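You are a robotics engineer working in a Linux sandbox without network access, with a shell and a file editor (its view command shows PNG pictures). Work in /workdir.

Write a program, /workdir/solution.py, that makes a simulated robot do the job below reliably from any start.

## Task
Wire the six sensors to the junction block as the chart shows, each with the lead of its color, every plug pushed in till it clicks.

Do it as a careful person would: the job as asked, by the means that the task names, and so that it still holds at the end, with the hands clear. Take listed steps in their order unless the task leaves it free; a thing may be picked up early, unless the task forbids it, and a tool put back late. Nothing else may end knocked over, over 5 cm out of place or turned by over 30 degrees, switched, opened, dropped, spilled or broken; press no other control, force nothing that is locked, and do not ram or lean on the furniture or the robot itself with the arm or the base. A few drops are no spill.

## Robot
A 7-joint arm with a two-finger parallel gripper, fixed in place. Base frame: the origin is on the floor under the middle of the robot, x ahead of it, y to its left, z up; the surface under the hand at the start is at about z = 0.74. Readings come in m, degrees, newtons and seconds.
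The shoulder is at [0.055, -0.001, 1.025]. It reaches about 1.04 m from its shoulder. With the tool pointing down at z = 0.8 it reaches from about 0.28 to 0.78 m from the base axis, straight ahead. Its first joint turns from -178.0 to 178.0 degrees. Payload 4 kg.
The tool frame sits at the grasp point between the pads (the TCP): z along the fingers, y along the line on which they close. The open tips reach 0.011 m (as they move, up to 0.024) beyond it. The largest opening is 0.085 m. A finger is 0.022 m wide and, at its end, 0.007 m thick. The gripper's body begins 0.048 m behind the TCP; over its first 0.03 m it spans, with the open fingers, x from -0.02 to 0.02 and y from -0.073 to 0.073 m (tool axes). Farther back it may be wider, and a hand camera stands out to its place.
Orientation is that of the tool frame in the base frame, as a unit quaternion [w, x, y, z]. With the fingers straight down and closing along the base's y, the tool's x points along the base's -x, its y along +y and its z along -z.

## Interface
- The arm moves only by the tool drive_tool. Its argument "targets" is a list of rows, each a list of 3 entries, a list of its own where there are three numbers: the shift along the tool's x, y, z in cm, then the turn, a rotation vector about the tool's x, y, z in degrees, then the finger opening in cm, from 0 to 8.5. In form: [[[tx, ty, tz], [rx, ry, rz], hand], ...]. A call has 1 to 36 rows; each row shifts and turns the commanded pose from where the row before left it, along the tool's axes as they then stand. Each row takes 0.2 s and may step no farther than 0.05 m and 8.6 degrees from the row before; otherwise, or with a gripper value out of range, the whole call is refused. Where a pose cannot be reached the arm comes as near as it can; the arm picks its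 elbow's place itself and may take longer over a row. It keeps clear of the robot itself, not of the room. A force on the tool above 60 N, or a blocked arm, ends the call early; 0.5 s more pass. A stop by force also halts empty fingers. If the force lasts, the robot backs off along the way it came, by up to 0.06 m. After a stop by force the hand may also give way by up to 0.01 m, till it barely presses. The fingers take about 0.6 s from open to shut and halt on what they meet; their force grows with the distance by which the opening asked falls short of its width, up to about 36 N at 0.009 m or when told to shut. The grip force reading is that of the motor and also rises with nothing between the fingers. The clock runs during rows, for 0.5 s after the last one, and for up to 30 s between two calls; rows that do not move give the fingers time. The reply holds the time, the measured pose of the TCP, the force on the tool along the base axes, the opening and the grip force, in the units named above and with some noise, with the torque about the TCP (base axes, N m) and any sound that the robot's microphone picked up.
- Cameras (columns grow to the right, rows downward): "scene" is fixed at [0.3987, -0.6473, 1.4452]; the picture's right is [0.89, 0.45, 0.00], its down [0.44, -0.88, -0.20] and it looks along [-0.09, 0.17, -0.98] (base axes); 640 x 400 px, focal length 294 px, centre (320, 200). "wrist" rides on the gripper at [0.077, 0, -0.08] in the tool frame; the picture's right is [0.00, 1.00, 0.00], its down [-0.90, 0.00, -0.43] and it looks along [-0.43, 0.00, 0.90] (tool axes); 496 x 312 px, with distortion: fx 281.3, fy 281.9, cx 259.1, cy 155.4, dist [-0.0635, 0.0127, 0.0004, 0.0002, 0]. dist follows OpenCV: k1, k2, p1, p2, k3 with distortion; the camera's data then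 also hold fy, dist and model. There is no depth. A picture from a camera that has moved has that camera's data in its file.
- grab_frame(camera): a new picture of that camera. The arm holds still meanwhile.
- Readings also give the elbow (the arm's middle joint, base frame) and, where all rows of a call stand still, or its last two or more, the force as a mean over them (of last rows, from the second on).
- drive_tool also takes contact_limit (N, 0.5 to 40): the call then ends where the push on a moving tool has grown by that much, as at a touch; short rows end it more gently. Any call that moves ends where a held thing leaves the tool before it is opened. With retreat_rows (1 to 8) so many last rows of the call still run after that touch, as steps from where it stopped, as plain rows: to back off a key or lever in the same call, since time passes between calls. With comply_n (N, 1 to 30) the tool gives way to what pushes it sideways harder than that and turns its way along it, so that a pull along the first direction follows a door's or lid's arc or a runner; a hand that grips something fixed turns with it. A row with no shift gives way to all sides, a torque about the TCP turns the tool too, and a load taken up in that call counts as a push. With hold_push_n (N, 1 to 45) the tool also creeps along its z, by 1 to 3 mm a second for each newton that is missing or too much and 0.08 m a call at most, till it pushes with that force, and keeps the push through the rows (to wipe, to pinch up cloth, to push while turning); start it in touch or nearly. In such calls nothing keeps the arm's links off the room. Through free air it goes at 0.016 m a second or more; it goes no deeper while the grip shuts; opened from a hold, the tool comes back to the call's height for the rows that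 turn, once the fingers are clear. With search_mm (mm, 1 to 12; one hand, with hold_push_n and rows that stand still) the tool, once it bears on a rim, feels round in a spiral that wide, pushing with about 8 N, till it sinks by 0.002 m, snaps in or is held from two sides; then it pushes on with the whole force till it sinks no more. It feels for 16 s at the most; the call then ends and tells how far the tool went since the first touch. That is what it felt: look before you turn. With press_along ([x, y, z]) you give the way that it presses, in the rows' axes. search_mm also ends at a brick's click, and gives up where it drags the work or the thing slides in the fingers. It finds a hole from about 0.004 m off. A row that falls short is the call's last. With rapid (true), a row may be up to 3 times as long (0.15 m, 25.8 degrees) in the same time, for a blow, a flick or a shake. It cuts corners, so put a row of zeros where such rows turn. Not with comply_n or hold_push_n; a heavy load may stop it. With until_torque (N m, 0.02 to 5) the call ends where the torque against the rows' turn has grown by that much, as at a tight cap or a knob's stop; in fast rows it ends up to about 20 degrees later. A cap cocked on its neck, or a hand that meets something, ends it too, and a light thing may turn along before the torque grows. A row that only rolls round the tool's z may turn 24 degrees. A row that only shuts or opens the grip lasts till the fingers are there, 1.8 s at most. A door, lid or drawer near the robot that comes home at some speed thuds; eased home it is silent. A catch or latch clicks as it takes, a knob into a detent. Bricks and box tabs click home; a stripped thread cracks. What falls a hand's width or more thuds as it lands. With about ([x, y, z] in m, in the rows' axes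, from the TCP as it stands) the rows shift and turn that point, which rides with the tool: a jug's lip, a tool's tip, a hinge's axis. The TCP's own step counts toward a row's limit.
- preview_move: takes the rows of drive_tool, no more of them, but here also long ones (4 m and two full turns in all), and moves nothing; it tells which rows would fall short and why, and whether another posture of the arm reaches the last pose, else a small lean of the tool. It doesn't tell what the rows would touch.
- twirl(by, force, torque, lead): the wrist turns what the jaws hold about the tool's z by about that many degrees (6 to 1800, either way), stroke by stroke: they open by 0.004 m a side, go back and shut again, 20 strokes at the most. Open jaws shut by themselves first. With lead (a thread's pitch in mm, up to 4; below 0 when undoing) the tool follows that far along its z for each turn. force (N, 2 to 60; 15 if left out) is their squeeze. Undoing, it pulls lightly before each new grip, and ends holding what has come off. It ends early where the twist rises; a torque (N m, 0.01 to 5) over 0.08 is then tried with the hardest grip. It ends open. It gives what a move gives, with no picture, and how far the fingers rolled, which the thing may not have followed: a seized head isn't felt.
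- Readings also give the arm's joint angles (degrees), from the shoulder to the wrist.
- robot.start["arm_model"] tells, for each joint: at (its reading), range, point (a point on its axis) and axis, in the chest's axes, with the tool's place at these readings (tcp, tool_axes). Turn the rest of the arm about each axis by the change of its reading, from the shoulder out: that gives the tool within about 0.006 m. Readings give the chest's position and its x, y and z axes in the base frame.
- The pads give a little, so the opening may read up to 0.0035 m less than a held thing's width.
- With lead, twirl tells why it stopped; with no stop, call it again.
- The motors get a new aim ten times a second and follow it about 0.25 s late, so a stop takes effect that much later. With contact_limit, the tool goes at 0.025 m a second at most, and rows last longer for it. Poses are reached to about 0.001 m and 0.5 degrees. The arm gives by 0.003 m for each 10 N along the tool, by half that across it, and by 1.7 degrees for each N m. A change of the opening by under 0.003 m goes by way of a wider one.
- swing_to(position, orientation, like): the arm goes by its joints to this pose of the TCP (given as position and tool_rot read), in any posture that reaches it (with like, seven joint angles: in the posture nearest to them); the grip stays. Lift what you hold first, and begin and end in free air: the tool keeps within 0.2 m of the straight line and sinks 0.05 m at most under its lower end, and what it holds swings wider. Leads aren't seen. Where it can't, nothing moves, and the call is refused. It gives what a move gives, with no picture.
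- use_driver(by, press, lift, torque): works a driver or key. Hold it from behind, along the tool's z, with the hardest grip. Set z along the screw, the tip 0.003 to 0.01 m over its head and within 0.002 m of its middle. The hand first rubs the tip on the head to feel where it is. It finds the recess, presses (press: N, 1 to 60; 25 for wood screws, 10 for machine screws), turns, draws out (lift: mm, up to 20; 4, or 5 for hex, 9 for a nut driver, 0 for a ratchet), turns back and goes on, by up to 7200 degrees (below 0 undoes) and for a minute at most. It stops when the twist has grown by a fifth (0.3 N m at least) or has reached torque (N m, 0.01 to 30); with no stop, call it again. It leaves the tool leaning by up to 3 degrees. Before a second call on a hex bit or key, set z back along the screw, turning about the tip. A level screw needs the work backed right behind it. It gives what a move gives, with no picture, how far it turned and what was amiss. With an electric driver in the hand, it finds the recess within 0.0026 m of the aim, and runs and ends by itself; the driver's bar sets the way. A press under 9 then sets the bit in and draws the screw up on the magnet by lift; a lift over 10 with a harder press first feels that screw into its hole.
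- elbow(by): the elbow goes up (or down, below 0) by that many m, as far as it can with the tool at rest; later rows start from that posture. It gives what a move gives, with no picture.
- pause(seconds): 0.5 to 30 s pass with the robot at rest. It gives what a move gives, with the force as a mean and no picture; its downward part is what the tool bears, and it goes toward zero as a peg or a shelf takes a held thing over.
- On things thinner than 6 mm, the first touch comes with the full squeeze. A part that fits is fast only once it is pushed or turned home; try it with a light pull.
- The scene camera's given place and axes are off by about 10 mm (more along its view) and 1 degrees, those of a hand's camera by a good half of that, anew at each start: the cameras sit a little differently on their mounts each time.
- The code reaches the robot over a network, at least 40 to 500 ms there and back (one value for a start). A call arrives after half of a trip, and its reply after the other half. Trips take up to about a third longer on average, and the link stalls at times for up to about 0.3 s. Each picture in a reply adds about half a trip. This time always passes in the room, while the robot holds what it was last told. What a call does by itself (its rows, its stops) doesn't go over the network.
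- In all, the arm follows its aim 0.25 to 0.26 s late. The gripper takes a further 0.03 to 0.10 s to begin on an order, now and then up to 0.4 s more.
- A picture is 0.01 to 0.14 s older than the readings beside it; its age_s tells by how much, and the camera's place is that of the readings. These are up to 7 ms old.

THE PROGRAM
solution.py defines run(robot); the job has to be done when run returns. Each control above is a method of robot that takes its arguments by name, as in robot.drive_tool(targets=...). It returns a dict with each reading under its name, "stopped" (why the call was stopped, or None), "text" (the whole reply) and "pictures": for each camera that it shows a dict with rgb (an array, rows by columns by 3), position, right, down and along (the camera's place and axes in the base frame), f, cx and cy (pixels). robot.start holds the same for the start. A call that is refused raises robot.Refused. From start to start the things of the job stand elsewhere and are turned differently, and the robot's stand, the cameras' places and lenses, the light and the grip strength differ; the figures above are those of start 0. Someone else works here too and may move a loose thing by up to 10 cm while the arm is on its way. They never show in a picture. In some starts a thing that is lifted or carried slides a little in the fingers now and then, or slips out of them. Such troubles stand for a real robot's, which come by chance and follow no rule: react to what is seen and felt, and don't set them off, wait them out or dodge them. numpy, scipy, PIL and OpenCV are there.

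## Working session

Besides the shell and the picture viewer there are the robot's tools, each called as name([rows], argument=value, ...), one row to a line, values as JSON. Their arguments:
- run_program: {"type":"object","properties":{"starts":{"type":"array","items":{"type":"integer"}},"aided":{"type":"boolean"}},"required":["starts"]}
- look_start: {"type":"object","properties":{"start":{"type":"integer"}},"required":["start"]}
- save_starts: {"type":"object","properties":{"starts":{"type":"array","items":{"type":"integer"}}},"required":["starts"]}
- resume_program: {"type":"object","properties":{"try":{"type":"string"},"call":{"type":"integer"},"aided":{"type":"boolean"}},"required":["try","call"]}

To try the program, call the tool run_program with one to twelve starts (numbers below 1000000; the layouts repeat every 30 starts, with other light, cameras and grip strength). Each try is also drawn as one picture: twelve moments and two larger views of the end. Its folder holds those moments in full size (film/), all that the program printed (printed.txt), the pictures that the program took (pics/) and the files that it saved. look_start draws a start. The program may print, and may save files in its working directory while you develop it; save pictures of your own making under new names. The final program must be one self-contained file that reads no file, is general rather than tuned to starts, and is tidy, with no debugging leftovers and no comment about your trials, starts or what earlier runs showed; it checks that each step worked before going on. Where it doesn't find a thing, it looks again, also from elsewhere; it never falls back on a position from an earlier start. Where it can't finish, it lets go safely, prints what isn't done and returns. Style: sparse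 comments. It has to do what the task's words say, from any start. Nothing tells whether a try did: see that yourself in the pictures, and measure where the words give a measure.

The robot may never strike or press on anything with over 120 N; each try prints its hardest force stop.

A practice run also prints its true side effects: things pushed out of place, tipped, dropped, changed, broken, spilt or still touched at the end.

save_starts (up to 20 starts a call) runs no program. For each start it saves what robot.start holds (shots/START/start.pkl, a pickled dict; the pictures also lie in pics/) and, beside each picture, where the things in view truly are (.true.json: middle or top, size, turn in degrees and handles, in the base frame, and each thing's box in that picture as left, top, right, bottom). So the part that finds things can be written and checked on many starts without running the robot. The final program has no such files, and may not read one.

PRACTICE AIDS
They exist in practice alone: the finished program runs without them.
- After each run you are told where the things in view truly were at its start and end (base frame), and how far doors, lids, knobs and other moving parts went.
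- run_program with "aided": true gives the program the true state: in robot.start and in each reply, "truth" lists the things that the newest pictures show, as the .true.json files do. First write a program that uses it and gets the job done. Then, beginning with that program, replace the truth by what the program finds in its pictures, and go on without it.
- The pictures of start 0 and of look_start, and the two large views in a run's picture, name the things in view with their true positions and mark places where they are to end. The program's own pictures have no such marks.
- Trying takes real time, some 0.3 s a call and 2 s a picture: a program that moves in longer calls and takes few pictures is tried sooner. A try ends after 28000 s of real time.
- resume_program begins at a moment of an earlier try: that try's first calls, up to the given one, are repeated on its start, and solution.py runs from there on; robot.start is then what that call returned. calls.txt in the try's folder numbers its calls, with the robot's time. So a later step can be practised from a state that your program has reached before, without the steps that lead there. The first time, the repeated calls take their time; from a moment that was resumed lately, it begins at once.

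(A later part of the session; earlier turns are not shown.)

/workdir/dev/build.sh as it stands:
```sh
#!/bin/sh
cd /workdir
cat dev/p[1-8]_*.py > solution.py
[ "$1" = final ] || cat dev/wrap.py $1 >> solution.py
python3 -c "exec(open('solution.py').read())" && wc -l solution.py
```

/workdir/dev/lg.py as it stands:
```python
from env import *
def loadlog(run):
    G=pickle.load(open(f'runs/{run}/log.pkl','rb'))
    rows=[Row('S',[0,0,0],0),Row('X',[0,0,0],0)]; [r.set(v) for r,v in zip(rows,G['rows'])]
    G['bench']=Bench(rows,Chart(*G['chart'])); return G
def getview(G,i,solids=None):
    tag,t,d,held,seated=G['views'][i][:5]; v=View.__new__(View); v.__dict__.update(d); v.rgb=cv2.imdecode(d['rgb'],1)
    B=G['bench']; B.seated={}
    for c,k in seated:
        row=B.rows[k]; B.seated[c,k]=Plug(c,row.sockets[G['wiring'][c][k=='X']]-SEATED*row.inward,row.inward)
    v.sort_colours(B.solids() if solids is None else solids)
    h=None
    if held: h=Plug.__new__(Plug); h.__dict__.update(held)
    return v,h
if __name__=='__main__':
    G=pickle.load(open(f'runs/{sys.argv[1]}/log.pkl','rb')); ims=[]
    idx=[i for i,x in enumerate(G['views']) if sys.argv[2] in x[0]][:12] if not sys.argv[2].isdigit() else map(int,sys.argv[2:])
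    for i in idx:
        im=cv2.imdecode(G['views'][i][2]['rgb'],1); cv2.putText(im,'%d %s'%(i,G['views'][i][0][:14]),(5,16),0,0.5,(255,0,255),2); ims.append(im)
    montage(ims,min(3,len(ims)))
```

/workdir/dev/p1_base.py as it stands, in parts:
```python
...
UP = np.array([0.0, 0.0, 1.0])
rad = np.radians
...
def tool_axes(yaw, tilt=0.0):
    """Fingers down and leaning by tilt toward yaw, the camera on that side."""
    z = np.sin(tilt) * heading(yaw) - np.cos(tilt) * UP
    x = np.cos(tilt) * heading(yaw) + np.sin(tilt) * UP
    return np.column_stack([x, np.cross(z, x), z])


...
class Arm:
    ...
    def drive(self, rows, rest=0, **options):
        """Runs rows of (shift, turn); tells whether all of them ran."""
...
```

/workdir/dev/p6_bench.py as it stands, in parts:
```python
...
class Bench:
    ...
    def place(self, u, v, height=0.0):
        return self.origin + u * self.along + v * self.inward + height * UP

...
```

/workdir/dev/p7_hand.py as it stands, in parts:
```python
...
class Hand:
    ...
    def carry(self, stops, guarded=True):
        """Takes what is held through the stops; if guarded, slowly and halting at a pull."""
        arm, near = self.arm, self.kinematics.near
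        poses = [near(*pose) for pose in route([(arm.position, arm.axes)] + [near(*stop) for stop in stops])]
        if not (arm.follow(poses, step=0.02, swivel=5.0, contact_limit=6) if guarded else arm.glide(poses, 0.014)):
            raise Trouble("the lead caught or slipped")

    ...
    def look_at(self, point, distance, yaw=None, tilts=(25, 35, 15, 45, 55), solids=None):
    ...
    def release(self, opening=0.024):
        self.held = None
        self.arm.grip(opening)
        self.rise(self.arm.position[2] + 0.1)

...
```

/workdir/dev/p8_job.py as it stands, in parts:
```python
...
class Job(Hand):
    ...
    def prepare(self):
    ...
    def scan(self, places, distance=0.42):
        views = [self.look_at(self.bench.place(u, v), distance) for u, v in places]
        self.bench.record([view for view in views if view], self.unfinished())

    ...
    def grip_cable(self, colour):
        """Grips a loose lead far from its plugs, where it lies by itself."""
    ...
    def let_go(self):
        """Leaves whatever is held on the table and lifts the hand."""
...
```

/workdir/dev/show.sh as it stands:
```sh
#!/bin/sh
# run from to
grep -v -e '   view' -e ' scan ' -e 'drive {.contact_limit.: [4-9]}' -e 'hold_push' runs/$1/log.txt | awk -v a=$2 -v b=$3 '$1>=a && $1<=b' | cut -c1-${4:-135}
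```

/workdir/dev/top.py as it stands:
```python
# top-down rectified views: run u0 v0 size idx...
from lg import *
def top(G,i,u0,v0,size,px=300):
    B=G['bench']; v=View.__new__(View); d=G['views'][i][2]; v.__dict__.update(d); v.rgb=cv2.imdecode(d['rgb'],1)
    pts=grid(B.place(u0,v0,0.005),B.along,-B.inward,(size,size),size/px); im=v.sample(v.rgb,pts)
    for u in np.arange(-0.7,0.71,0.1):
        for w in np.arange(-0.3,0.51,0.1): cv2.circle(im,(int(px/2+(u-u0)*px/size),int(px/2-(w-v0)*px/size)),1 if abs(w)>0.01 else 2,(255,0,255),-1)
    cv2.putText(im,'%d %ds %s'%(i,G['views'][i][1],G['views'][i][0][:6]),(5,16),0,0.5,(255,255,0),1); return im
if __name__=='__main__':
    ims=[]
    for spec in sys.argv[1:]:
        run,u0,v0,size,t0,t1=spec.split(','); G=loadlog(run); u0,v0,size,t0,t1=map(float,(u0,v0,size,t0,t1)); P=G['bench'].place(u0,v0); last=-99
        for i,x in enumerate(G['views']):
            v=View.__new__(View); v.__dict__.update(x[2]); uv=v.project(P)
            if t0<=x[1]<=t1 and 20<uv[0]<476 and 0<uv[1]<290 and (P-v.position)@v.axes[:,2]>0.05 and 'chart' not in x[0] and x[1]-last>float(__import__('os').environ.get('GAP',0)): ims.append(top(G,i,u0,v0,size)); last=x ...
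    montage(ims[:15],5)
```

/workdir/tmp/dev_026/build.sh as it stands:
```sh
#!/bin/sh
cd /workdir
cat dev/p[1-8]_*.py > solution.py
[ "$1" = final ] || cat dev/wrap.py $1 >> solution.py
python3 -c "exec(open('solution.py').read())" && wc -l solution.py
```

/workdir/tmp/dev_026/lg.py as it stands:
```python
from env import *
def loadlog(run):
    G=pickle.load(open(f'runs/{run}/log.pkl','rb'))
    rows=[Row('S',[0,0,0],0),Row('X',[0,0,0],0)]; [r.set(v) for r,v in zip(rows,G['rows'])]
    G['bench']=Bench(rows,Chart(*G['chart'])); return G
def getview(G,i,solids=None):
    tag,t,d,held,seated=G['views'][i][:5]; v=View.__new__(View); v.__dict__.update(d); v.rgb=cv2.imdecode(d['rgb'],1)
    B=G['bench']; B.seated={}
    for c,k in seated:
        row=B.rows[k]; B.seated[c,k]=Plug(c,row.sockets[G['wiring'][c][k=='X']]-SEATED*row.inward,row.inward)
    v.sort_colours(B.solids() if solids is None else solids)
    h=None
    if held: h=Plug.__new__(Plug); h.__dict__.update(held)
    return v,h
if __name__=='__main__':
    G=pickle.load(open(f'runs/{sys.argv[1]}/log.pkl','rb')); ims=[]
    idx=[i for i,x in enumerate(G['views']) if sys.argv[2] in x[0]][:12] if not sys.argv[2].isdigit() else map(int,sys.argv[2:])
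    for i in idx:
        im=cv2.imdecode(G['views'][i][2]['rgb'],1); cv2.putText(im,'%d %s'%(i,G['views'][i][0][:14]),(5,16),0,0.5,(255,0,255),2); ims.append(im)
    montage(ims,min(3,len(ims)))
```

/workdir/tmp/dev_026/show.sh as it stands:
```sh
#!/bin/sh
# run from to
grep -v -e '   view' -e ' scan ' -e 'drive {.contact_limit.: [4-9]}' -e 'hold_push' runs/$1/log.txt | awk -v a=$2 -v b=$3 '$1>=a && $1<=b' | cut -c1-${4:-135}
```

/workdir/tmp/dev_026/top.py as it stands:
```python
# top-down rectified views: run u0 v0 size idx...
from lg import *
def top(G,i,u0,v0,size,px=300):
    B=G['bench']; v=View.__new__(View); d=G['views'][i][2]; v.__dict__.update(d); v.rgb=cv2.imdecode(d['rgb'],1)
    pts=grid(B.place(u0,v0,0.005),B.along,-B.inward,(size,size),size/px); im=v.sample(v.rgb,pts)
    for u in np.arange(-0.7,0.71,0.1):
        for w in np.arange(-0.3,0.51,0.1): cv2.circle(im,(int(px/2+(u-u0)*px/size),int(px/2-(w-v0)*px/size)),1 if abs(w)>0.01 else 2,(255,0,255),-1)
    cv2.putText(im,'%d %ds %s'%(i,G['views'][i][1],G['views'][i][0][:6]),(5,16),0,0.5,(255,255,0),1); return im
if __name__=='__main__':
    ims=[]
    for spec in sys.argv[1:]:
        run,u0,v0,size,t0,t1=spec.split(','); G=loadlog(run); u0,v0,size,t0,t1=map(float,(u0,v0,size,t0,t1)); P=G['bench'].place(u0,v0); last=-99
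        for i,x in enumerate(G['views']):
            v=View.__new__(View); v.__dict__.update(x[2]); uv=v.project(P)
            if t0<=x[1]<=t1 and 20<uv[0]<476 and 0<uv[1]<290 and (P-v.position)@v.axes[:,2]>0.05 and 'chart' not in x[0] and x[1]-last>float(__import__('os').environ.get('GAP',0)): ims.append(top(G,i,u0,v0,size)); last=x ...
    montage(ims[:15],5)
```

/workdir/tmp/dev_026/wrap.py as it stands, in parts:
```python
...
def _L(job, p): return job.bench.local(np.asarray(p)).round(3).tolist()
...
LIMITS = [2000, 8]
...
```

View /workdir/runs/029_start76/film.png

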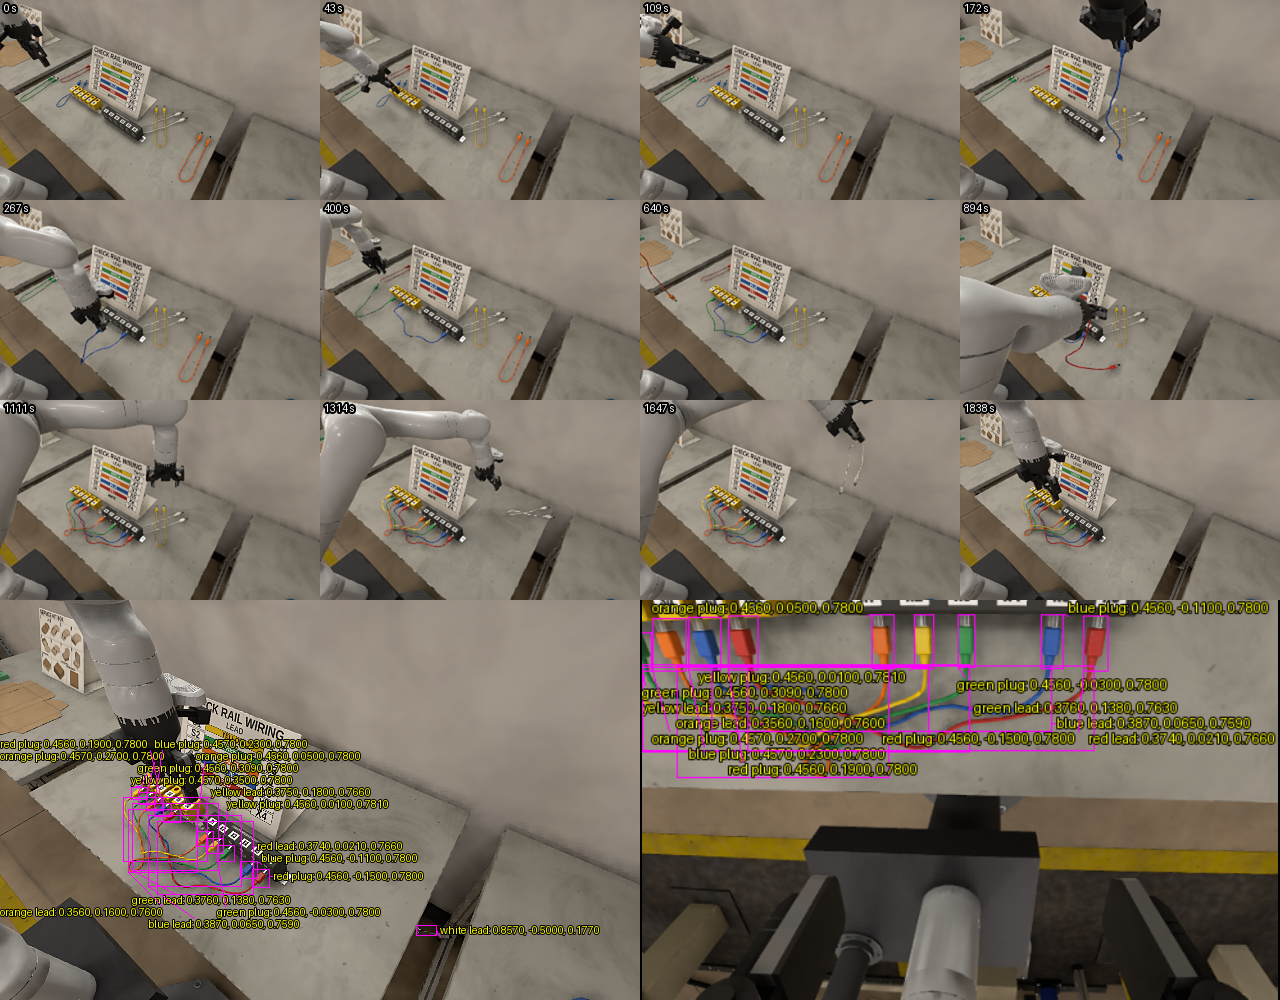

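```bash
cd /workdir; GAP=14 python3 dev/top.py 029_start76,0.40,0.2,0.6,1080,1700; dev/show.sh 029_start76 1280 1700 170;  grep ' scan ' runs/029_start76/log.txt | awk '$1>1080' | cut -c1-250 | head -30
```

```text
1291.4 SEARCH white
1319.1 DRAG white
1383.4 SEARCH white
1451.3 DRAG white
1517.8 WIRE white[0.36, 0.279, 0.007] y14 p0 b0.87 n0.78 flip1 tilt10 roll0 op0.026 cost0.3 direct []
1524.1  sight white[0.345, 0.33, 0.007] y20 p0 b0.89 n0.85
1528.3  sight white[0.331, 0.362, 0.007] y25 p0 b0.87 n0.84
1533.2  sight white[0.313, 0.397, 0.007] y32 p0 b0.91 n0.84
1533.2 !! TROUBLE in pick_up the plug is hemmed in | None | w 0.0258 [0.332, 0.322, 0.111] 
1556.7 WIRE white[0.313, 0.397, 0.007] y32 p0 b0.91 n0.84 flip1 tilt20 roll-16 op0.026 cost2.4 direct []
1566.8 !! TROUBLE in sight the plug is not where it was | None | w 0.0254 [0.307, 0.351, 0.112] 
1589.5 SEARCH white
1620.1 DRAG white
1684.0 SEARCH white
1692.9      drive {} stop= heard=thud, thud, thud, thud F=[-0.2, -0.3, -0.8] w=0.0849 j= 
1094.3 scan white[0.391, 0.231, 0.007] y-32 p0 b0.88 n0.80; white[0.35, 0.255, 0.007] y-31 p0 b0.88 n0.78; yellow[0.267, 0.237, 0.007] y35 p0 b0.95 n0.73; yellow[0.234, 0.21, 0.007] y34 p0 b0.94 n0.75
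1217.5 scan yellow[-0.48, -0.024, 0.007] y37 p0 b0.95 n0.77
1291.4 scan 
1308.9 scan 
1314.3 scan 
1319.1 scan 
1383.4 scan white[0.419, 0.135, 0.007] y-5 p0 b0.85 n0.84 crowded; white[0.442, 0.152, 0.007] y3 p0 b0.85 n0.78 crowded
1405.9 scan white[0.419, 0.135, 0.007] y-4 p0 b0.87 n0.83 crowded; white[0.443, 0.152, 0.007] y3 p0 b0.87 n0.81 crowded
1423.9 scan white[0.419, 0.135, 0.007] y-4 p0 b0.87 n0.83 crowded; white[0.443, 0.152, 0.007] y3 p0 b0.87 n0.81 crowded
1432.1 scan white[0.419, 0.135, 0.007] y-4 p0 b0.87 n0.87; white[0.443, 0.152, 0.007] y3 p0 b0.87 n0.81 crowded
1437.1 scan white[0.419, 0.135, 0.007] y-4 p0 b0.87 n0.87; white[0.443, 0.152, 0.007] y3 p0 b0.87 n0.81 crowded
1441.8 scan white[0.419, 0.135, 0.007] y-5 p0 b0.85 n0.86 crowded; white[0.443, 0.152, 0.007] y3 p0 b0.85 n0.83 crowded
1451.3 scan white[0.443, 0.152, 0.007] y2 p0 b0.87 n0.90 crowded; white[0.419, 0.135, 0.007] y-6 p0 b0.87 n0.95 crowded
1517.8 scan white[0.36, 0.279, 0.007] y14 p0 b0.87 n0.78
1556.7 scan white[0.313, 0.397, 0.007] y32 p0 b0.91 n0.84
1589.5 scan 
1611.2 scan 
1616.8 scan 
1620.1 scan 
1684.0 scan 
1704.5 scan 
1709.7 scan 
1713.0 scan 
1736.0 scan 
1757.2 scan 
1778.3 scan 
1799.4 scan 
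1821.2 scan 
```

View /workdir/tmp/a.png

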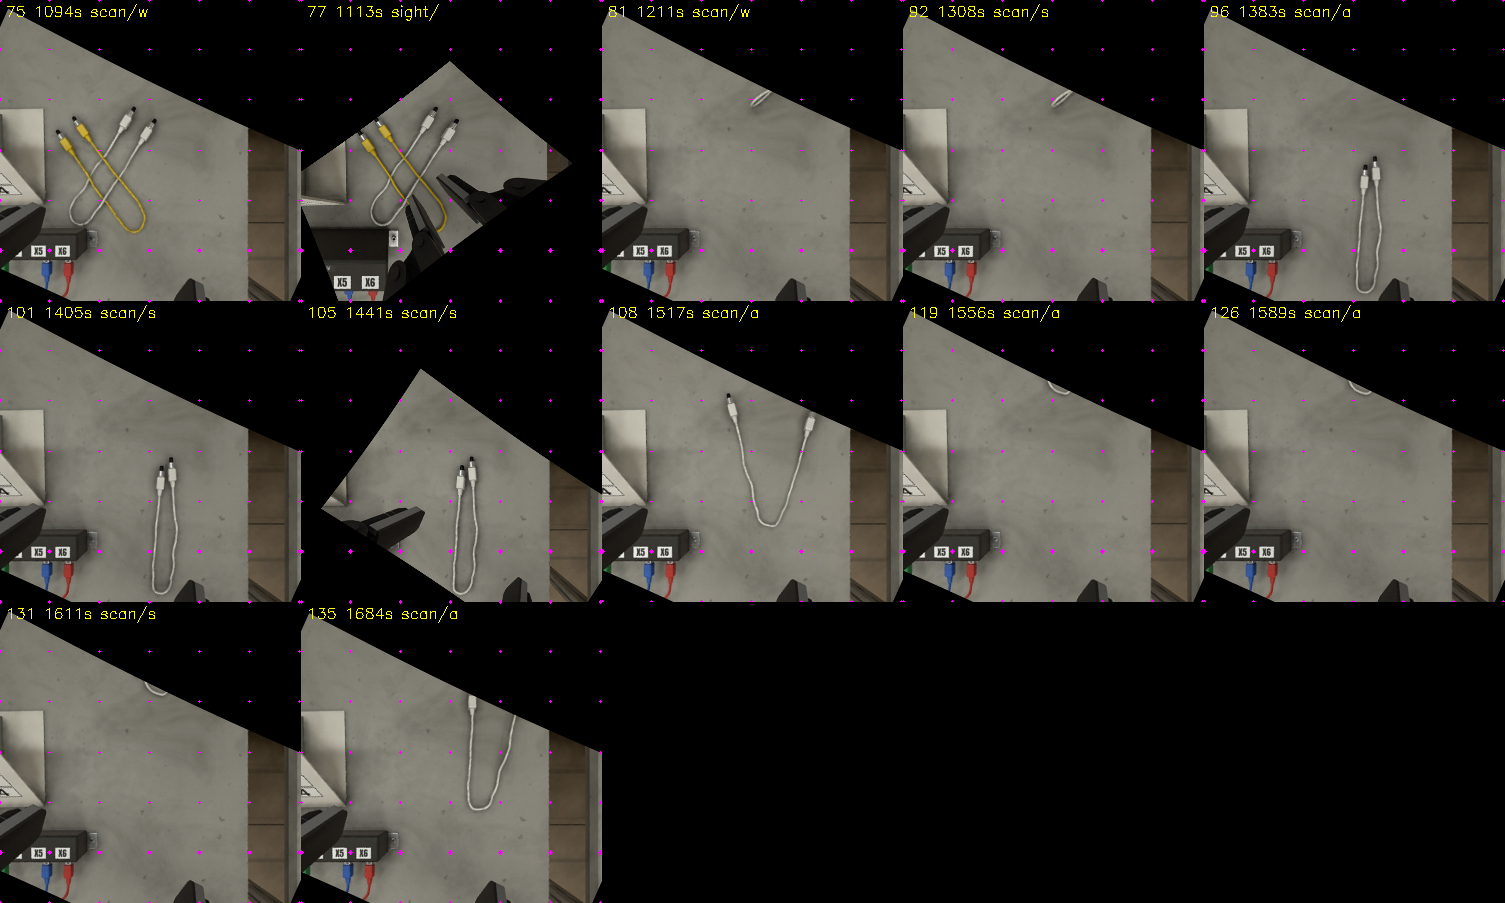

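```bash
cd /workdir; dev/show.sh 029_start34 0 1570 150 | grep -v -e ' refit' -e ' pushed'  -e ' take ' -e ' took' | awk '$1>700 || $2!="sight"'; GAP=25 python3 dev/top.py 029_start34,0.40,0.15,0.6,80,1200
```

```text
 110.2 prepared {'yellow': (0, 1), 'green': (1, 2), 'orange': (2, 0), 'blue': (3, 4), 'red': (4, 5), 'white': (5, 3)} [-0.0013 -0.0026  0.0022 -0.0038
 129.6 WIRE green[-0.408, 0.231, 0.007] y-17 p0 b0.88 n0.69 flip1 tilt10 roll0 op0.026 cost0.3 direct []
 187.6  laid [-0.41, -0.02, 0.0]
 212.2 WIRE green[-0.407, -0.039, 0.007] y37 p0 b0.89 n0.68 flip1 tilt0 roll0 op0.026 cost0.0 direct ['S']
 283.2 WIRE white[0.354, 0.236, 0.007] y-34 p0 b0.92 n0.76 flip1 tilt10 roll0 op0.026 cost0.3 direct []
 355.7  laid [0.45, -0.05, 0.0]
 380.4 WIRE white[0.416, -0.045, 0.007] y-43 p0 b0.85 n0.76 flip1 tilt0 roll0 op0.026 cost0.0 direct ['X']
 444.0 WIRE blue[-0.247, 0.212, 0.007] y-14 p0 b0.90 n0.68 flip1 tilt0 roll0 op0.026 cost0.0 direct []
 525.1  laid [0.42, -0.04, 0.0]
 561.6 WIRE blue[0.399, -0.042, 0.007] y-23 p0 b0.93 n0.72 flip1 tilt0 roll0 op0.026 cost0.0 direct ['X']
 630.8 WIRE yellow[0.423, 0.179, 0.007] y-57 p0 b0.95 n0.74 flip1 tilt10 roll0 op0.026 cost0.5 direct []
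 698.4  laid [-0.41, -0.02, 0.0]
 735.3 SEARCH yellow
 746.9 WIRE yellow[-0.306, -0.024, 0.007] y-12 p0 b0.92 n0.52 flip1 tilt20 roll0 op0.026 cost0.7 direct ['S']
 756.4  sight yellow[-0.306, -0.025, 0.007] y-13 p0 b0.95 n0.60
 816.0 WIRE red[-0.46, 0.161, 0.007] y-7 p0 b0.91 n0.81 crowded flip1 tilt10 roll0 op0.026 cost0.3 direct []
 826.7  sight red[-0.455, 0.161, 0.007] y-21 p0 b0.94 n0.86 crowded
 826.7 !! TROUBLE in pick_up the plug is hemmed in | None | w 0.0254 [-0.463, 0.142, 0.117] 
 845.0 WIRE orange[0.501, 0.241, 0.007] y-6 p0 b0.94 n0.85 crowded flip1 tilt20 roll-16 op0.026 cost2.4 direct []
 855.8  sight orange[0.501, 0.24, 0.007] y-6 p0 b0.96 n0.96 crowded
 855.8 !! TROUBLE in pick_up the plug is hemmed in | None | w 0.0256 [0.466, 0.207, 0.114] 
 878.5 WIRE red[-0.46, 0.161, 0.007] y-7 p0 b0.91 n0.82 crowded flip1 tilt10 roll0 op0.026 cost2.3 direct []
 892.1  sight red[-0.455, 0.161, 0.007] y-21 p0 b0.94 n0.88 crowded
 892.1 !! TROUBLE in pick_up the plug is hemmed in | None | w 0.0254 [-0.462, 0.142, 0.12] 
 910.5 WIRE red[-0.46, 0.162, 0.007] y-7 p0 b0.91 n0.83 crowded flip1 tilt10 roll0 op0.026 cost4.3 direct []
 925.2  sight red[-0.455, 0.161, 0.007] y-21 p0 b0.95 n0.86 crowded
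 925.2 !! TROUBLE in pick_up the plug is hemmed in | None | w 0.0263 [-0.463, 0.144, 0.12] 
 943.5 SEARCH orange
1000.9 DRAG orange
1066.7 WIRE orange[0.563, 0.183, 0.007] y-23 p0 b0.91 n0.74 flip1 tilt30 roll0 op0.026 cost3.5 INDIRECT []
1075.1      drive {} stop= heard=thud, thud, thud F=[0.6, -0.5, -0.4] w=0.0261 j= 
1078.3 !! TROUBLE in sight the plug is not where it was | None | w 0.0261 [0.541, 0.133, 0.105] 
1100.1 WIRE orange[0.488, 0.256, 0.007] y-11 p0 b0.96 n0.81 crowded flip1 tilt30 roll0 op0.026 cost3.5 INDIRECT []
1110.5 !! TROUBLE in sight the plug is not where it was | None | w 0.0261 [0.477, 0.203, 0.105] 
1135.2 SEARCH red
1170.2 DRAG red
1227.8 WIRE red[-0.41, 0.151, 0.007] y-6 p0 b0.91 n0.71 flip1 tilt0 roll0 op0.026 cost0.0 direct []
1238.3  sight red[-0.41, 0.151, 0.007] y-7 p0 b0.93 n0.87
1297.9  laid [0.45, -0.04, 0.0]
1335.0 WIRE red[0.465, -0.029, 0.007] y-33 p0 b0.92 n0.69 flip1 tilt0 roll0 op0.026 cost0.0 direct ['X']
1342.0  sight red[0.465, -0.029, 0.007] y-34 p0 b0.95 n0.87
1405.6 SEARCH orange
1507.9 DRAG orange
1507.9 !! TROUBLE in grip_cable the lead offers no hold | None | w 0.0855 [0.44, 0.209, 0.177] 
1530.0 SEARCH orange
1561.4 DRAG orange
1561.4 !! TROUBLE in grip_cable the lead offers no hold | None | w 0.0844 [-0.089, -0.142, 0.205] 
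```

View /workdir/tmp/a.png

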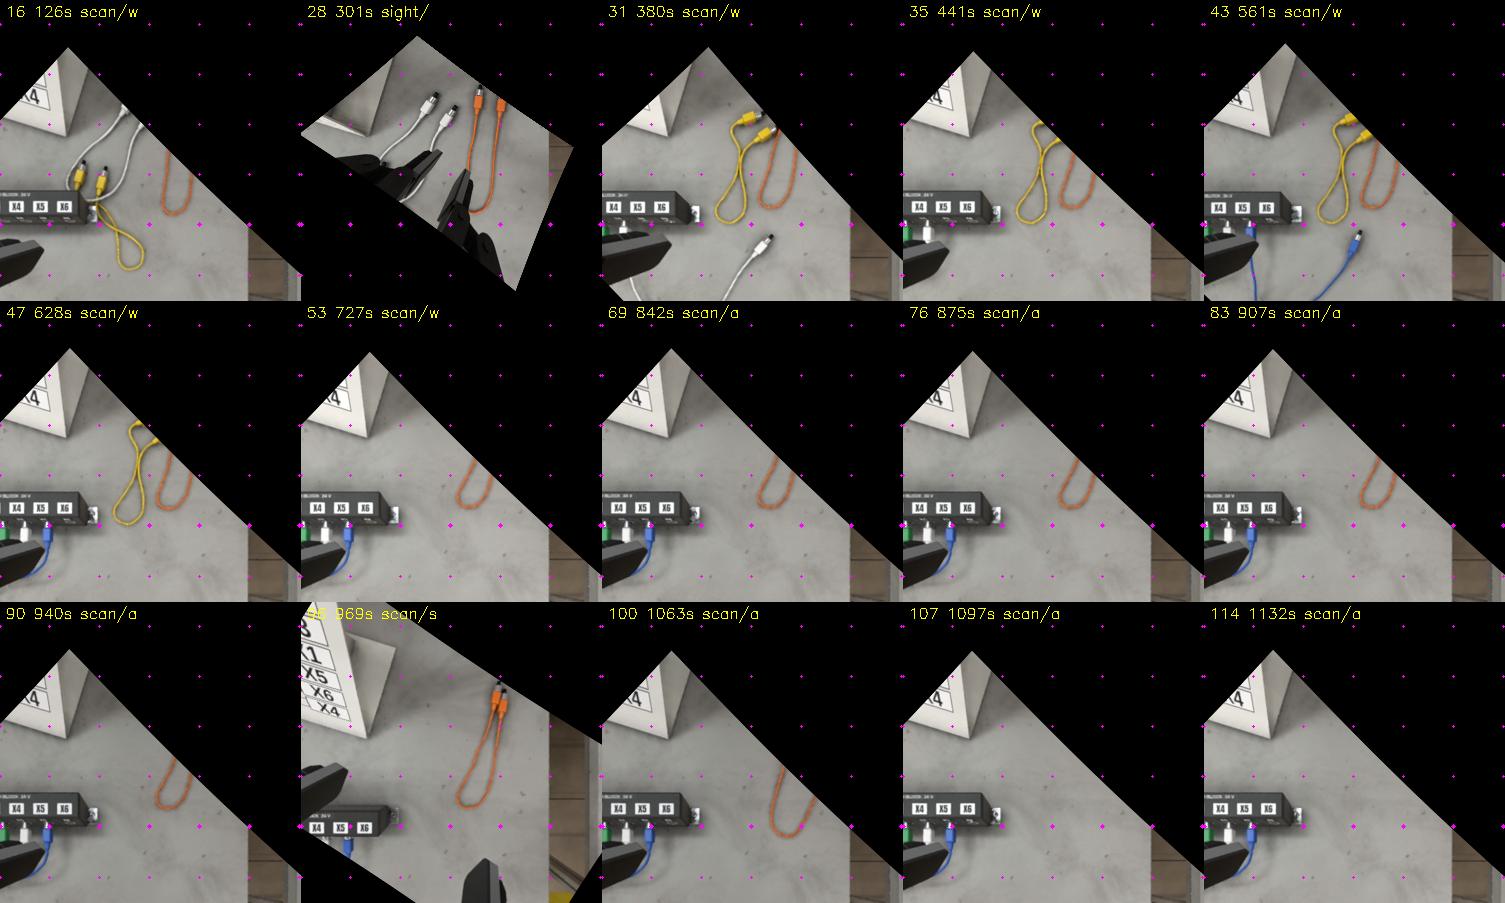

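```bash
cd /workdir; cat dev/x_land.py | head -60; cat dev/x_watch.py | head -40; cat dev/p2_view.py; for f in runs/02[0-9]*/log.txt; do grep -A12 -e 'set down' $f | grep -e 'set down' -e ' scan ' | cut -c1-150 | awk -v f=$f '/set down/{s=$0;getline;print substr(f,6,11), s, "|", $0}'; done | cut -c1-200 | tail -20
```

```text
KEY, COL, SIDE_ = 4, 'red', 1
DONE = [(c, k) for c in COLOURS for k in 'SX' if c != COL]
PATHS = dict(
    P0=lambda u0: [(.40,-.01,.55,35,40),(.39,-.014,.48,35,40),(.37,-.022,.385,35,40),(.35,-.03,.3,35,40),(u0+.08,-.08,.2,17,0)],
    P1=lambda u0: [(.36,.04,.55,35,40),(.355,.035,.48,35,40),(.33,-.03,.385,35,35),(.30,-.09,.3,35,30),(u0+.04,-.11,.18,17,0)],
    P2=lambda u0: [(.38,.04,.55,0,40),(.38,.04,.48,0,40),(.35,-.03,.385,0,35),(.32,-.09,.3,0,30),(u0+.04,-.11,.18,0,0)],
    P3=lambda u0: [(.37,.02,.55,35,40),(.37,.02,.48,35,40),(.325,-.03,.405,35,35),(.28,-.08,.33,35,30),(u0,-.11,.18,17,0)],
    P5=lambda u0: [(.37,.04,.55,20,15),(.37,.04,.48,20,15),(.34,-.02,.385,20,15),(.30,-.08,.3,20,10),(u0+.04,-.11,.18,10,0)])
def _work(self):
    self.prepare(); b, arm, side = self.bench, self.arm, SIDE_
    self.scan(STATIONS[side]); g = self.pick_up(self.choose([COL])); lean = g.style[2]; print(_G(self, g), self.row_for(g.plug))
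    def free(yaw=False):
        r = self.robot.grab_frame(camera='scene')
        T = [t for t in r['truth'] if t['name'] == COL + ' plug' and np.linalg.norm(np.array(t['centre']) - arm.position) > 0.04]
        return ' '.join('(%d %d %d' % tuple(np.array(_L(self, t['centre'])) * [side * 1000, 1000, 1000]) + (' y%d' % int(side * np.degrees(wrap(b.yaw - rad(t['yaw'] + 90)))) if yaw else '') + ')' for t in T) or '?'
    def P(u, v, h, yaw, pitch): return b.place(side * u, v, h), tool_axes(b.yaw + side * rad(yaw), lean + rad(pitch))
    def go(stops, step=0.012):
        try: self.carry(stops, None, step)
        except Trouble: print('short')
    self.hang(g.plug.at([-0.07, 0, 0]), lean)
    for name, u0 in product(PATHS, (0.13, 0.25, 0.17)):
        path = PATHS[name](u0); out = []
        if arm.position[2] < 1.1: go([P(0.33, -0.06, 0.35, 10, 20)], 0.03)
        for k, q in enumerate(path):
            go([P(*q)], 0.012 if k else 0.02)
            if k == 0: arm.drive([], rest=6)
            out.append(free())
        go([P(u0, -0.075, 0.12, 0, 0)], 0.02)
        print(name, u0, *out, free(True))
Job.work = _work
Job.let_go = lambda s: None
Job.rise = (lambda f: lambda s, *a: None if s.held else f(s, *a))(Job.rise)
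_drv2 = Arm.drive
WATCH = dict(job=None, last={})
def _peek(arm):
    job = WATCH['job']; r = arm.robot.grab_frame(camera='scene'); P = {}
    for t in r['truth']:
        if t['name'].endswith('plug'): P.setdefault(t['name'][:-5], []).append(job.bench.local(np.array(t['centre'])))
    s = ''
    for c, ps in P.items():
        old = WATCH['last'].get(c)
        if old is None or max(min(np.linalg.norm(p - q) for q in old) for p in ps) > 0.004:
            s += ' %s' % c[0] + ''.join('(%d %d%s)' % (*(1000 * p[:2]), ' z%d' % (1000 * p[2]) if p[2] > 0.011 else '') for p in ps); WATCH['last'][c] = ps
    LOG['lines'].append('%6.1f W %s' % (arm.reply['time_s'], s))
def _chunk(self, rows, rest=0, **o):
    rows = list(rows)
    if not WATCH['job'] or 'hold_push_n' in o or not rows or o.get('contact_limit', 10) != 10: return _drv2(self, rows, rest, **o)
    n = 3 if o else 10
    for i in range(0, len(rows), n):
        if not _drv2(self, rows[i:i + n], rest if i + n >= len(rows) else 0, **o): return False
        _peek(self)
    return True
Arm.drive = _chunk
def _work(self):
    self.prepare(); self.scan(EVERYWHERE)
    g = self.pick_up(self.choose(self.unfinished())); kind = self.row_for(g.plug)
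    WATCH['job'] = self; _peek(self.arm)
    self.hang_and_lay(self.landing(g.plug.colour, kind)[0], kind, g.style[2])
    for _ in range(12):
        self.arm.drive([], rest=15); _peek(self.arm)
Job.work = _work
Job.let_go = lambda s: None
Job.rise = (lambda f: lambda s, *a: None if s.held else f(s, *a))(Job.rise)


# ------------------------------------------------------------------ camera

CAMERA_IN_TOOL = np.array([0.077, 0.0, -0.08])
CAMERA_LEAN = rad(25.45)
CAMERA_AXES = turn([0, -CAMERA_LEAN, 0]) @ turn([0, 0, np.pi / 2])


class View:
    """A picture of the hand camera with its pose, set right by the mount's error."""

    def __init__(self, picture, tcp, mount, opening):
        self.rgb = np.asarray(picture["rgb"])
        self.opening = opening
        u, _, vt = np.linalg.svd(np.column_stack([picture["right"], picture["down"], picture["along"]]))
        self.given_axes = u @ vt
        self.tcp, self.tool = np.array(tcp, float), self.given_axes @ CAMERA_AXES.T
        self.focal = np.array([picture["f"], picture.get("fy", picture["f"])])
        self.centre = np.array([picture["cx"], picture["cy"]])
        self.dist = np.array(picture.get("dist", np.zeros(5)), float)
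        self.correct(mount)

    def correct(self, mount):
        self.position = self.tcp + self.tool @ (CAMERA_IN_TOOL + mount[:3])
        self.axes = self.given_axes @ turn(mount[3:6])

    def project(self, points):
        q = (np.asarray(points) - self.position) @ self.axes
        depth = np.maximum(q[..., 2], 1e-3)
        x, y = np.clip(q[..., 0] / depth, -1.6, 1.6), np.clip(q[..., 1] / depth, -1.6, 1.6)
        k1, k2, p1, p2, k3 = self.dist
        r2 = x * x + y * y
        gain = 1 + r2 * (k1 + r2 * (k2 + r2 * k3))
        u = x * gain + 2 * p1 * x * y + p2 * (r2 + 2 * x * x)
        v = y * gain + p1 * (r2 + 2 * y * y) + 2 * p2 * x * y
        return np.stack([u, v], -1) * self.focal + self.centre

    def rays(self, pixels):
        K = np.array([[self.focal[0], 0, self.centre[0]], [0, self.focal[1], self.centre[1]], [0, 0, 1]])
        pixels = np.asarray(pixels, float)
        xy = cv2.undistortPoints(pixels.reshape(-1, 1, 2), K, self.dist).reshape(pixels.shape)
        return np.concatenate([xy, np.ones(xy.shape[:-1] + (1,))], -1) @ self.axes.T

    def on_level(self, pixels, z):
        rays = self.rays(pixels)
        return self.position + rays * (z - self.position[2]) / rays[..., 2:]

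    def sample(self, image, points, border=0):
        uv = self.project(points).astype(np.float32)
        return cv2.remap(image, uv[..., 0], uv[..., 1], cv2.INTER_LINEAR, borderValue=(border,) * 3)

    def unhidden(self):
        """1 where the picture shows the room and not the fingers."""
        mask = np.ones(self.rgb.shape[:2], np.float32)
        for side, sections in product((-1, 1), (slice(0, 3), slice(2, 5))):
            self.blank(mask, self.tcp + finger(self.opening, side)[sections].reshape(-1, 3) @ self.tool.T)
        return cv2.erode(mask, np.ones((7, 7)))

    def sort_colours(self, solids=()):
        """Maps each tint, leaving out the fingers and the known things that look like it."""
        unhidden = self.unhidden()
        self.clear = {name: unhidden.copy() for name in (*COLOURS, "black", "table")}
        for solid in solids:
            mask = np.ones_like(unhidden)
            self.blank(mask, solid.corners)
            for name in (*solid.looks, "table"):
                self.clear[name] *= cv2.erode(mask, np.ones((3, 3)))
        maps = tints(self.rgb, table_colour(self.rgb[self.clear["table"] > 0] if self.clear["table"].any() else self.rgb[0]))
        self.maps = {name: image * self.clear[name] for name, image in maps.items()}

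    def shows(self, points):
        return self.sample(self.clear["table"], np.reshape(points, (1, -1, 3))).min() > 0.99

    def blank(self, mask, corners):
        """Clears a convex thing's outline in the mask."""
        steps = np.linspace(0, 1, 7)[:, None, None, None]
        points = (corners[:, None] * steps + corners[None] * (1 - steps)).reshape(-1, 3)
        points = points[(points - self.position) @ self.axes[:, 2] > 0.01]
        if len(points) > 2:
            cv2.fillConvexPoly(mask, cv2.convexHull(np.round(self.project(points)).astype(np.int32)), 0)


def grid(centre, across, along, size, step):
    """Points of a plane: columns go along `across`, rows along `along`."""
    a, b = ((np.arange(2 * n + 1) - n) * step for n in np.round(np.array(size) / step / 2).astype(int))
    return centre + a[None, :, None] * across + b[:, None, None] * along


def pose_to_see(point, yaw, tilt, distance, above=rad(8)):
    """The tool pose that has the point a little above the middle of the picture."""
    R = tool_axes(yaw, tilt)
    lean = CAMERA_LEAN - above
    return point - R @ (CAMERA_IN_TOOL + distance * np.array([-np.sin(lean), 0, np.cos(lean)])), R


def peak(score):
    """Column, row (to a fraction, from the middle) and height of the highest point."""
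    i, j = np.unravel_index(np.argmax(score), score.shape)
    place = []
    for line, k in ((score[i], j), (score[:, j], i)):
        shift = 0.0
        if 0 < k < len(line) - 1:
            shift = 0.5 * (line[k + 1] - line[k - 1]) / max(2 * line[k] - line[k - 1] - line[k + 1], 1e-9)
        place.append(k + shift - (len(line) - 1) / 2)
    return place[0], place[1], float(score[i, j])


def correlate(channels, seen, patterns, mask, least=0.6):
    """Normalised correlation of a pattern with the seen part of a picture, at every place."""
    def total(image, kernel):
        return cv2.filter2D(image.astype(np.float32), -1, kernel.astype(np.float32), borderType=cv2.BORDER_CONSTANT)

    count = np.maximum(total(seen, mask), 1.0)
    both = spread = contrast = 0
    for image, pattern in zip(channels, patterns):
        a, b = total(image * seen, mask), total(seen, pattern * mask)
        both = both + total(image * seen, pattern * mask) - a * b / count
        spread = spread + total(image * image * seen, mask) - a * a / count
        contrast = contrast + total(seen, pattern * pattern * mask) - b * b / count
    score = both / np.sqrt((np.maximum(spread, 0) + 1e-3 * count) * np.maximum(contrast, 1e-3))
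    share = count / mask.sum()
    return np.where(share > least, score * share ** 0.25, -1.0)


# ----------------------------------------------------------------- colours

HUES = {"red": (-25, 11, 0.77), "orange": (11, 36, 1.1), "yellow": (36, 75, 1.0),
        "green": (100, 175, 0.58), "blue": (195, 255, 0.84)}   # from, to (degrees), usual chroma
COLOURS = (*HUES, "white")


def ramp(x, low, high):
    return np.clip((x - low) / (high - low), 0, 1)


def tints(rgb, grey):
    """For each colour, black and bare table, how much each pixel looks like it beside the given grey."""
    image = rgb.astype(np.float32) / grey.astype(np.float32)
    top, bottom = image.max(2), image.min(2)
    hue = (cv2.cvtColor(image / 8, cv2.COLOR_RGB2HSV)[..., 0] + 60) % 360 - 60
    saturation = (top - bottom) / np.maximum(top, 0.5)
    vivid = ramp(saturation, 0.15, 0.4)
    maps = {name: vivid * ramp(top - bottom, 0.15 * chroma, 0.7 * chroma) * ramp(hue, low - 3, low + 3) * ramp(hue, high + 3, high - 3)
            for name, (low, high, chroma) in HUES.items()}
    plain = np.where((vivid > 0.3) | (top < 0.6), 1.0, bottom)
    around = cv2.medianBlur(np.clip(100 * plain, 80, 255).astype(np.uint8), 61) / np.float32(100)
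    maps["white"] = ramp(bottom / around, 1.05, 1.35) * (1 - vivid)
    maps["black"] = ramp(top / np.minimum(around, 1), 0.75, 0.25)
    maps["table"] = ramp(saturation, 0.2, 0.1) * ramp(top, 0.4, 0.55) * (1 - maps["white"])
    return maps


def table_colour(pixels):
    """The usual shade among the light and weakly coloured pixels."""
    pixels = pixels.astype(np.float32)
    top, bottom = pixels.max(1), pixels.min(1)
    plain = pixels[(bottom > 0.62 * top) & (top > 0.5 * np.percentile(top, 75))]
    return np.maximum(np.median(plain if len(plain) else pixels, 0), 1)
022_start2/  660.7  set down [-0.18, 0.18, 0.0] |  682.3 scan yellow[0.068, -0.09, 0.007] y-163 p0 b0.94 n0.32; green[-0.513, 0.061, 0.007] y-9 p0 b0.87 n0.75 crowded; red[-0.4, 0.245, 0.007] y-33 p0 
022_start2/ 1511.1  set down [-0.4, -0.04, 0.0] | 1528.7 scan green[-0.513, 0.061, 0.007] y-8 p0 b0.86 n0.75; red[-0.281, -0.057, 0.007] y54 p0 b0.90 n0.77; green[-0.557, 0.067, 0.007] y-9 p0 b0.87 n0
026_start37  952.1  set down [-0.3, 0.16, 0.0] |  959.4 scan red[-0.3, 0.161, 0.007] y-24 p0 b0.93 n0.81; red[-0.587, -0.038, 0.007] y97 p0 b0.94 n0.81
026_start41  716.2  set down [0.48, -0.0, 0.0] |  744.2 scan white[0.362, 0.261, 0.007] y28 p0 b0.87 n0.68; white[0.332, 0.257, 0.007] y22 p0 b0.82 n0.70; green[-0.391, 0.261, 0.007] y-30 p0 b0.86 n0
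026_start52 1277.7  set down [-0.48, 0.14, 0.0] | 1302.2 scan orange[-0.48, 0.141, 0.007] y-3 p0 b0.94 n0.78; orange[-0.583, -0.026, 0.007] y62 p0 b0.93 n0.80; blue[-0.321, 0.269, 0.007] y-24 p0 b0.77
029_start71  906.0  set down [0.44, 0.12, 0.0] |  915.9 scan orange[0.439, 0.122, 0.007] y27 p0 b0.94 n0.73; orange[0.466, 0.143, 0.007] y0 p0 b0.94 n0.76; red[-0.422, 0.143, 0.007] y-77 p0 b0.92 n0.
029_start71 1131.8  set down [0.44, 0.08, 0.0] | 1142.1 scan orange[0.387, 0.084, 0.007] y12 p0 b0.94 n0.73; orange[0.441, 0.079, 0.007] y-10 p0 b0.94 n0.76
029_start76  919.4  set down [0.4, -0.06, 0.0] |  940.9 scan red[0.4, -0.056, 0.007] y-23 p0 b0.96 n0.81; white[0.39, 0.231, 0.007] y-32 p0 b0.88 n0.82; white[0.35, 0.254, 0.007] y-31 p0 b0.87 n0.79;
```

```bash
cd /workdir; awk '$2>1283 && $2<1293' runs/029_start76/calls.txt; cat > dev/x_crawl.py <<'EOF'
COL, SIDE_ = 'white', 1
def _work(self):
    self.prepare(); b, arm, side = self.bench, self.arm, SIDE_
    self.unfinished = lambda: [COL]
    def where():
        r = self.robot.grab_frame(camera='wrist')
        T = [t for t in r['truth'] if t['name'] == COL + ' plug']
        return '%d:' % (arm.reply['time_s'] - t0) + ''.join('(%d %d %d)' % tuple(np.array(_L(self, t['centre'])) * [side * 1000, 1000, 1000]) for t in T)
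    for trial, variant in enumerate('ABABABABBB'):
        self.scan([(0.4, 0.3), (0.4, 0.05)])
        self.failures[COL] = trial
        try:
            self.grip_cable(COL)
            R = tool_axes(b.yaw + side * rad(70))
            a, z = b.place(0.37, 0.13), b.place(0.43, -0.11)
            self.carry([(arm.position + 0.05 * UP, arm.axes), (arm.position + 0.36 * UP, arm.axes)], guarded=False)
            self.carry([(a + 0.36 * UP, R), (a + 0.3 * UP, R)], guarded=False)
            self.carry([(0.25 * a + 0.75 * z + 0.13 * UP, R), (z + 0.06 * UP, R)], guarded=False)
            if variant == 'A':
                self.carry([(z + 0.035 * UP, R)])
            else:
                self.carry([(z + 0.0255 * UP, R)]); arm.drive([], rest=10)
            t0 = arm.reply['time_s']
            self.release()
            self.look_at(b.place(0.38, 0.15), 0.42)
            out = []
            for k in range(5):
                out.append(where()); arm.drive([], rest=8 if k < 2 else 25)
            print(variant, *out)
        except Trouble as t:
            print(variant, t); self.let_go()
Job.work = _work
LIMITS[:] = [9000, 30]
EOF
dev/build.sh dev/x_crawl.py
```

```text
535 1284.4 s drive_tool
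536 1288.0 s drive_tool
537 1288.7 s drive_tool
538 1288.8 s grab_frame
539 1290.6 s drive_tool
540 1291.4 s drive_tool
541 1291.5 s grab_frame
1798 solution.py
```

resume_program(try="029_start76", call=540, aided=true)

```text
start 76: the program ran to its end; ended at 1847 s after 272 calls; force stops 0; side effects: none; picture: runs/030_start76/film.png
truly, at the start (base frame, m): yellow lead middle [0.593, -0.226, 0.745]; yellow plug middle [0.689, -0.132, 0.748], turned -56.0 degrees; yellow plug middle [0.714, -0.169, 0.748], turned -56.0 degrees; green lead middle [0.365, 0.628, 0.743]; green plug middle [0.493, 0.668, 0.747], turned -82.0 degrees; green plug middle [0.499, 0.623, 0.747], turned -82.0 degrees; orange lead middle [0.539, -0.44, 0.743]; orange plug middle [0.67, -0.413, 0.747], turned -88.0 degrees; orange plug middle [0.672, -0.458, 0.747], turned -88.0 degrees; blue lead middle [0.468, 0.399, 0.743]; blue plug middle [0.576, 0.451, 0.747], turned -54.0 degrees; blue plug middle [0.602, 0.415, 0.747], turned -54.0 degrees; red lead middle [0.61, 0.563, 0.743]; red plug middle [0.745, 0.564, 0.747], turned -99.0 degrees; white lead middle [0.611, -0.202, 0.744]; white plug middle [0.734, -0.254, 0.747], turned -122.0 degrees
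truly, at the end (base frame, m): yellow lead middle [0.346, 0.446, 0.749]; yellow plug middle [0.47, 0.575, 0.747], turned -57.0 degrees; yellow plug middle [0.456, 0.349, 0.779], turned -89.0 degrees; green lead middle [0.376, 0.139, 0.763]; green plug middle [0.456, -0.03, 0.78], turned -90.0 degrees; green plug middle [0.456, 0.309, 0.78], turned -89.0 degrees; orange lead middle [0.356, 0.16, 0.761]; orange plug middle [0.456, 0.05, 0.78], turned -90.0 degrees; orange plug middle [0.457, 0.27, 0.78], turned -89.0 degrees; blue lead middle [0.387, 0.065, 0.759]; blue plug middle [0.456, -0.11, 0.78], turned -91.0 degrees; blue plug middle [0.457, 0.23, 0.78], turned -90.0 degrees; red lead middle [0.374, 0.021, 0.766]; red plug middle [0.456, -0.15, 0.78], turned -91.0 degrees; red plug middle [0.457, 0.19, 0.78], turned -90.0 degrees; white lead middle [0.783, -0.242, 0.745]
A the fingers missed
B the fingers missed
A the fingers missed
B the lead caught or slipped
A the fingers missed
B the fingers missed
A 8:(351 80 7) 10:(351 80 7) 12:(351 80 7) 18:(351 80 7) 24:(351 80 7)
B 7:(372 75 7) 10:(372 75 7) 12:(372 75 7) 18:(372 75 7) 24:(372 75 7)
B 7:(337 114 8) 10:(335 132 7) 12:(335 132 7) 18:(335 132 7) 23:(335 132 7)
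B 7:(398 154 8) 10:(391 180 8) 12:(384 207 8) 18:(370 273 8) 23:(356 339 8)
Not wired: the white lead
cpu 32 views 33 1824.3  ['1405:close_on:the fingers missed', '1430:close_on:the fingers missed', '1452:close_on:the fingers missed', '1498:carry:the lead caught or slipped', '1526:close_on:the fingers missed', '1554:close_on:the fingers missed']
```

```bash
cd /workdir; dev/show.sh 030_start76 1380 1700 150;  GAP=0 python3 dev/top.py 030_start76,0.40,0.25,0.7,1385,1850
```

```text
1405.6 !! TROUBLE in close_on the fingers missed | None | w 0.0262 [0.311, 0.175, 0.105] 
1430.0 !! TROUBLE in close_on the fingers missed | None | w 0.0261 [0.358, 0.233, 0.103] 
1452.9 !! TROUBLE in close_on the fingers missed | None | w 0.0257 [0.399, 0.293, 0.107] 
1498.1 !! TROUBLE in carry the lead caught or slipped | stopped in row 2: the force on the tool changed by as much as was asked; the commanded pose no
1526.7 !! TROUBLE in close_on the fingers missed | None | w 0.0261 [0.44, -0.009, 0.105] 
1554.3 !! TROUBLE in close_on the fingers missed | None | w 0.026 [0.427, 0.176, 0.103] 
```

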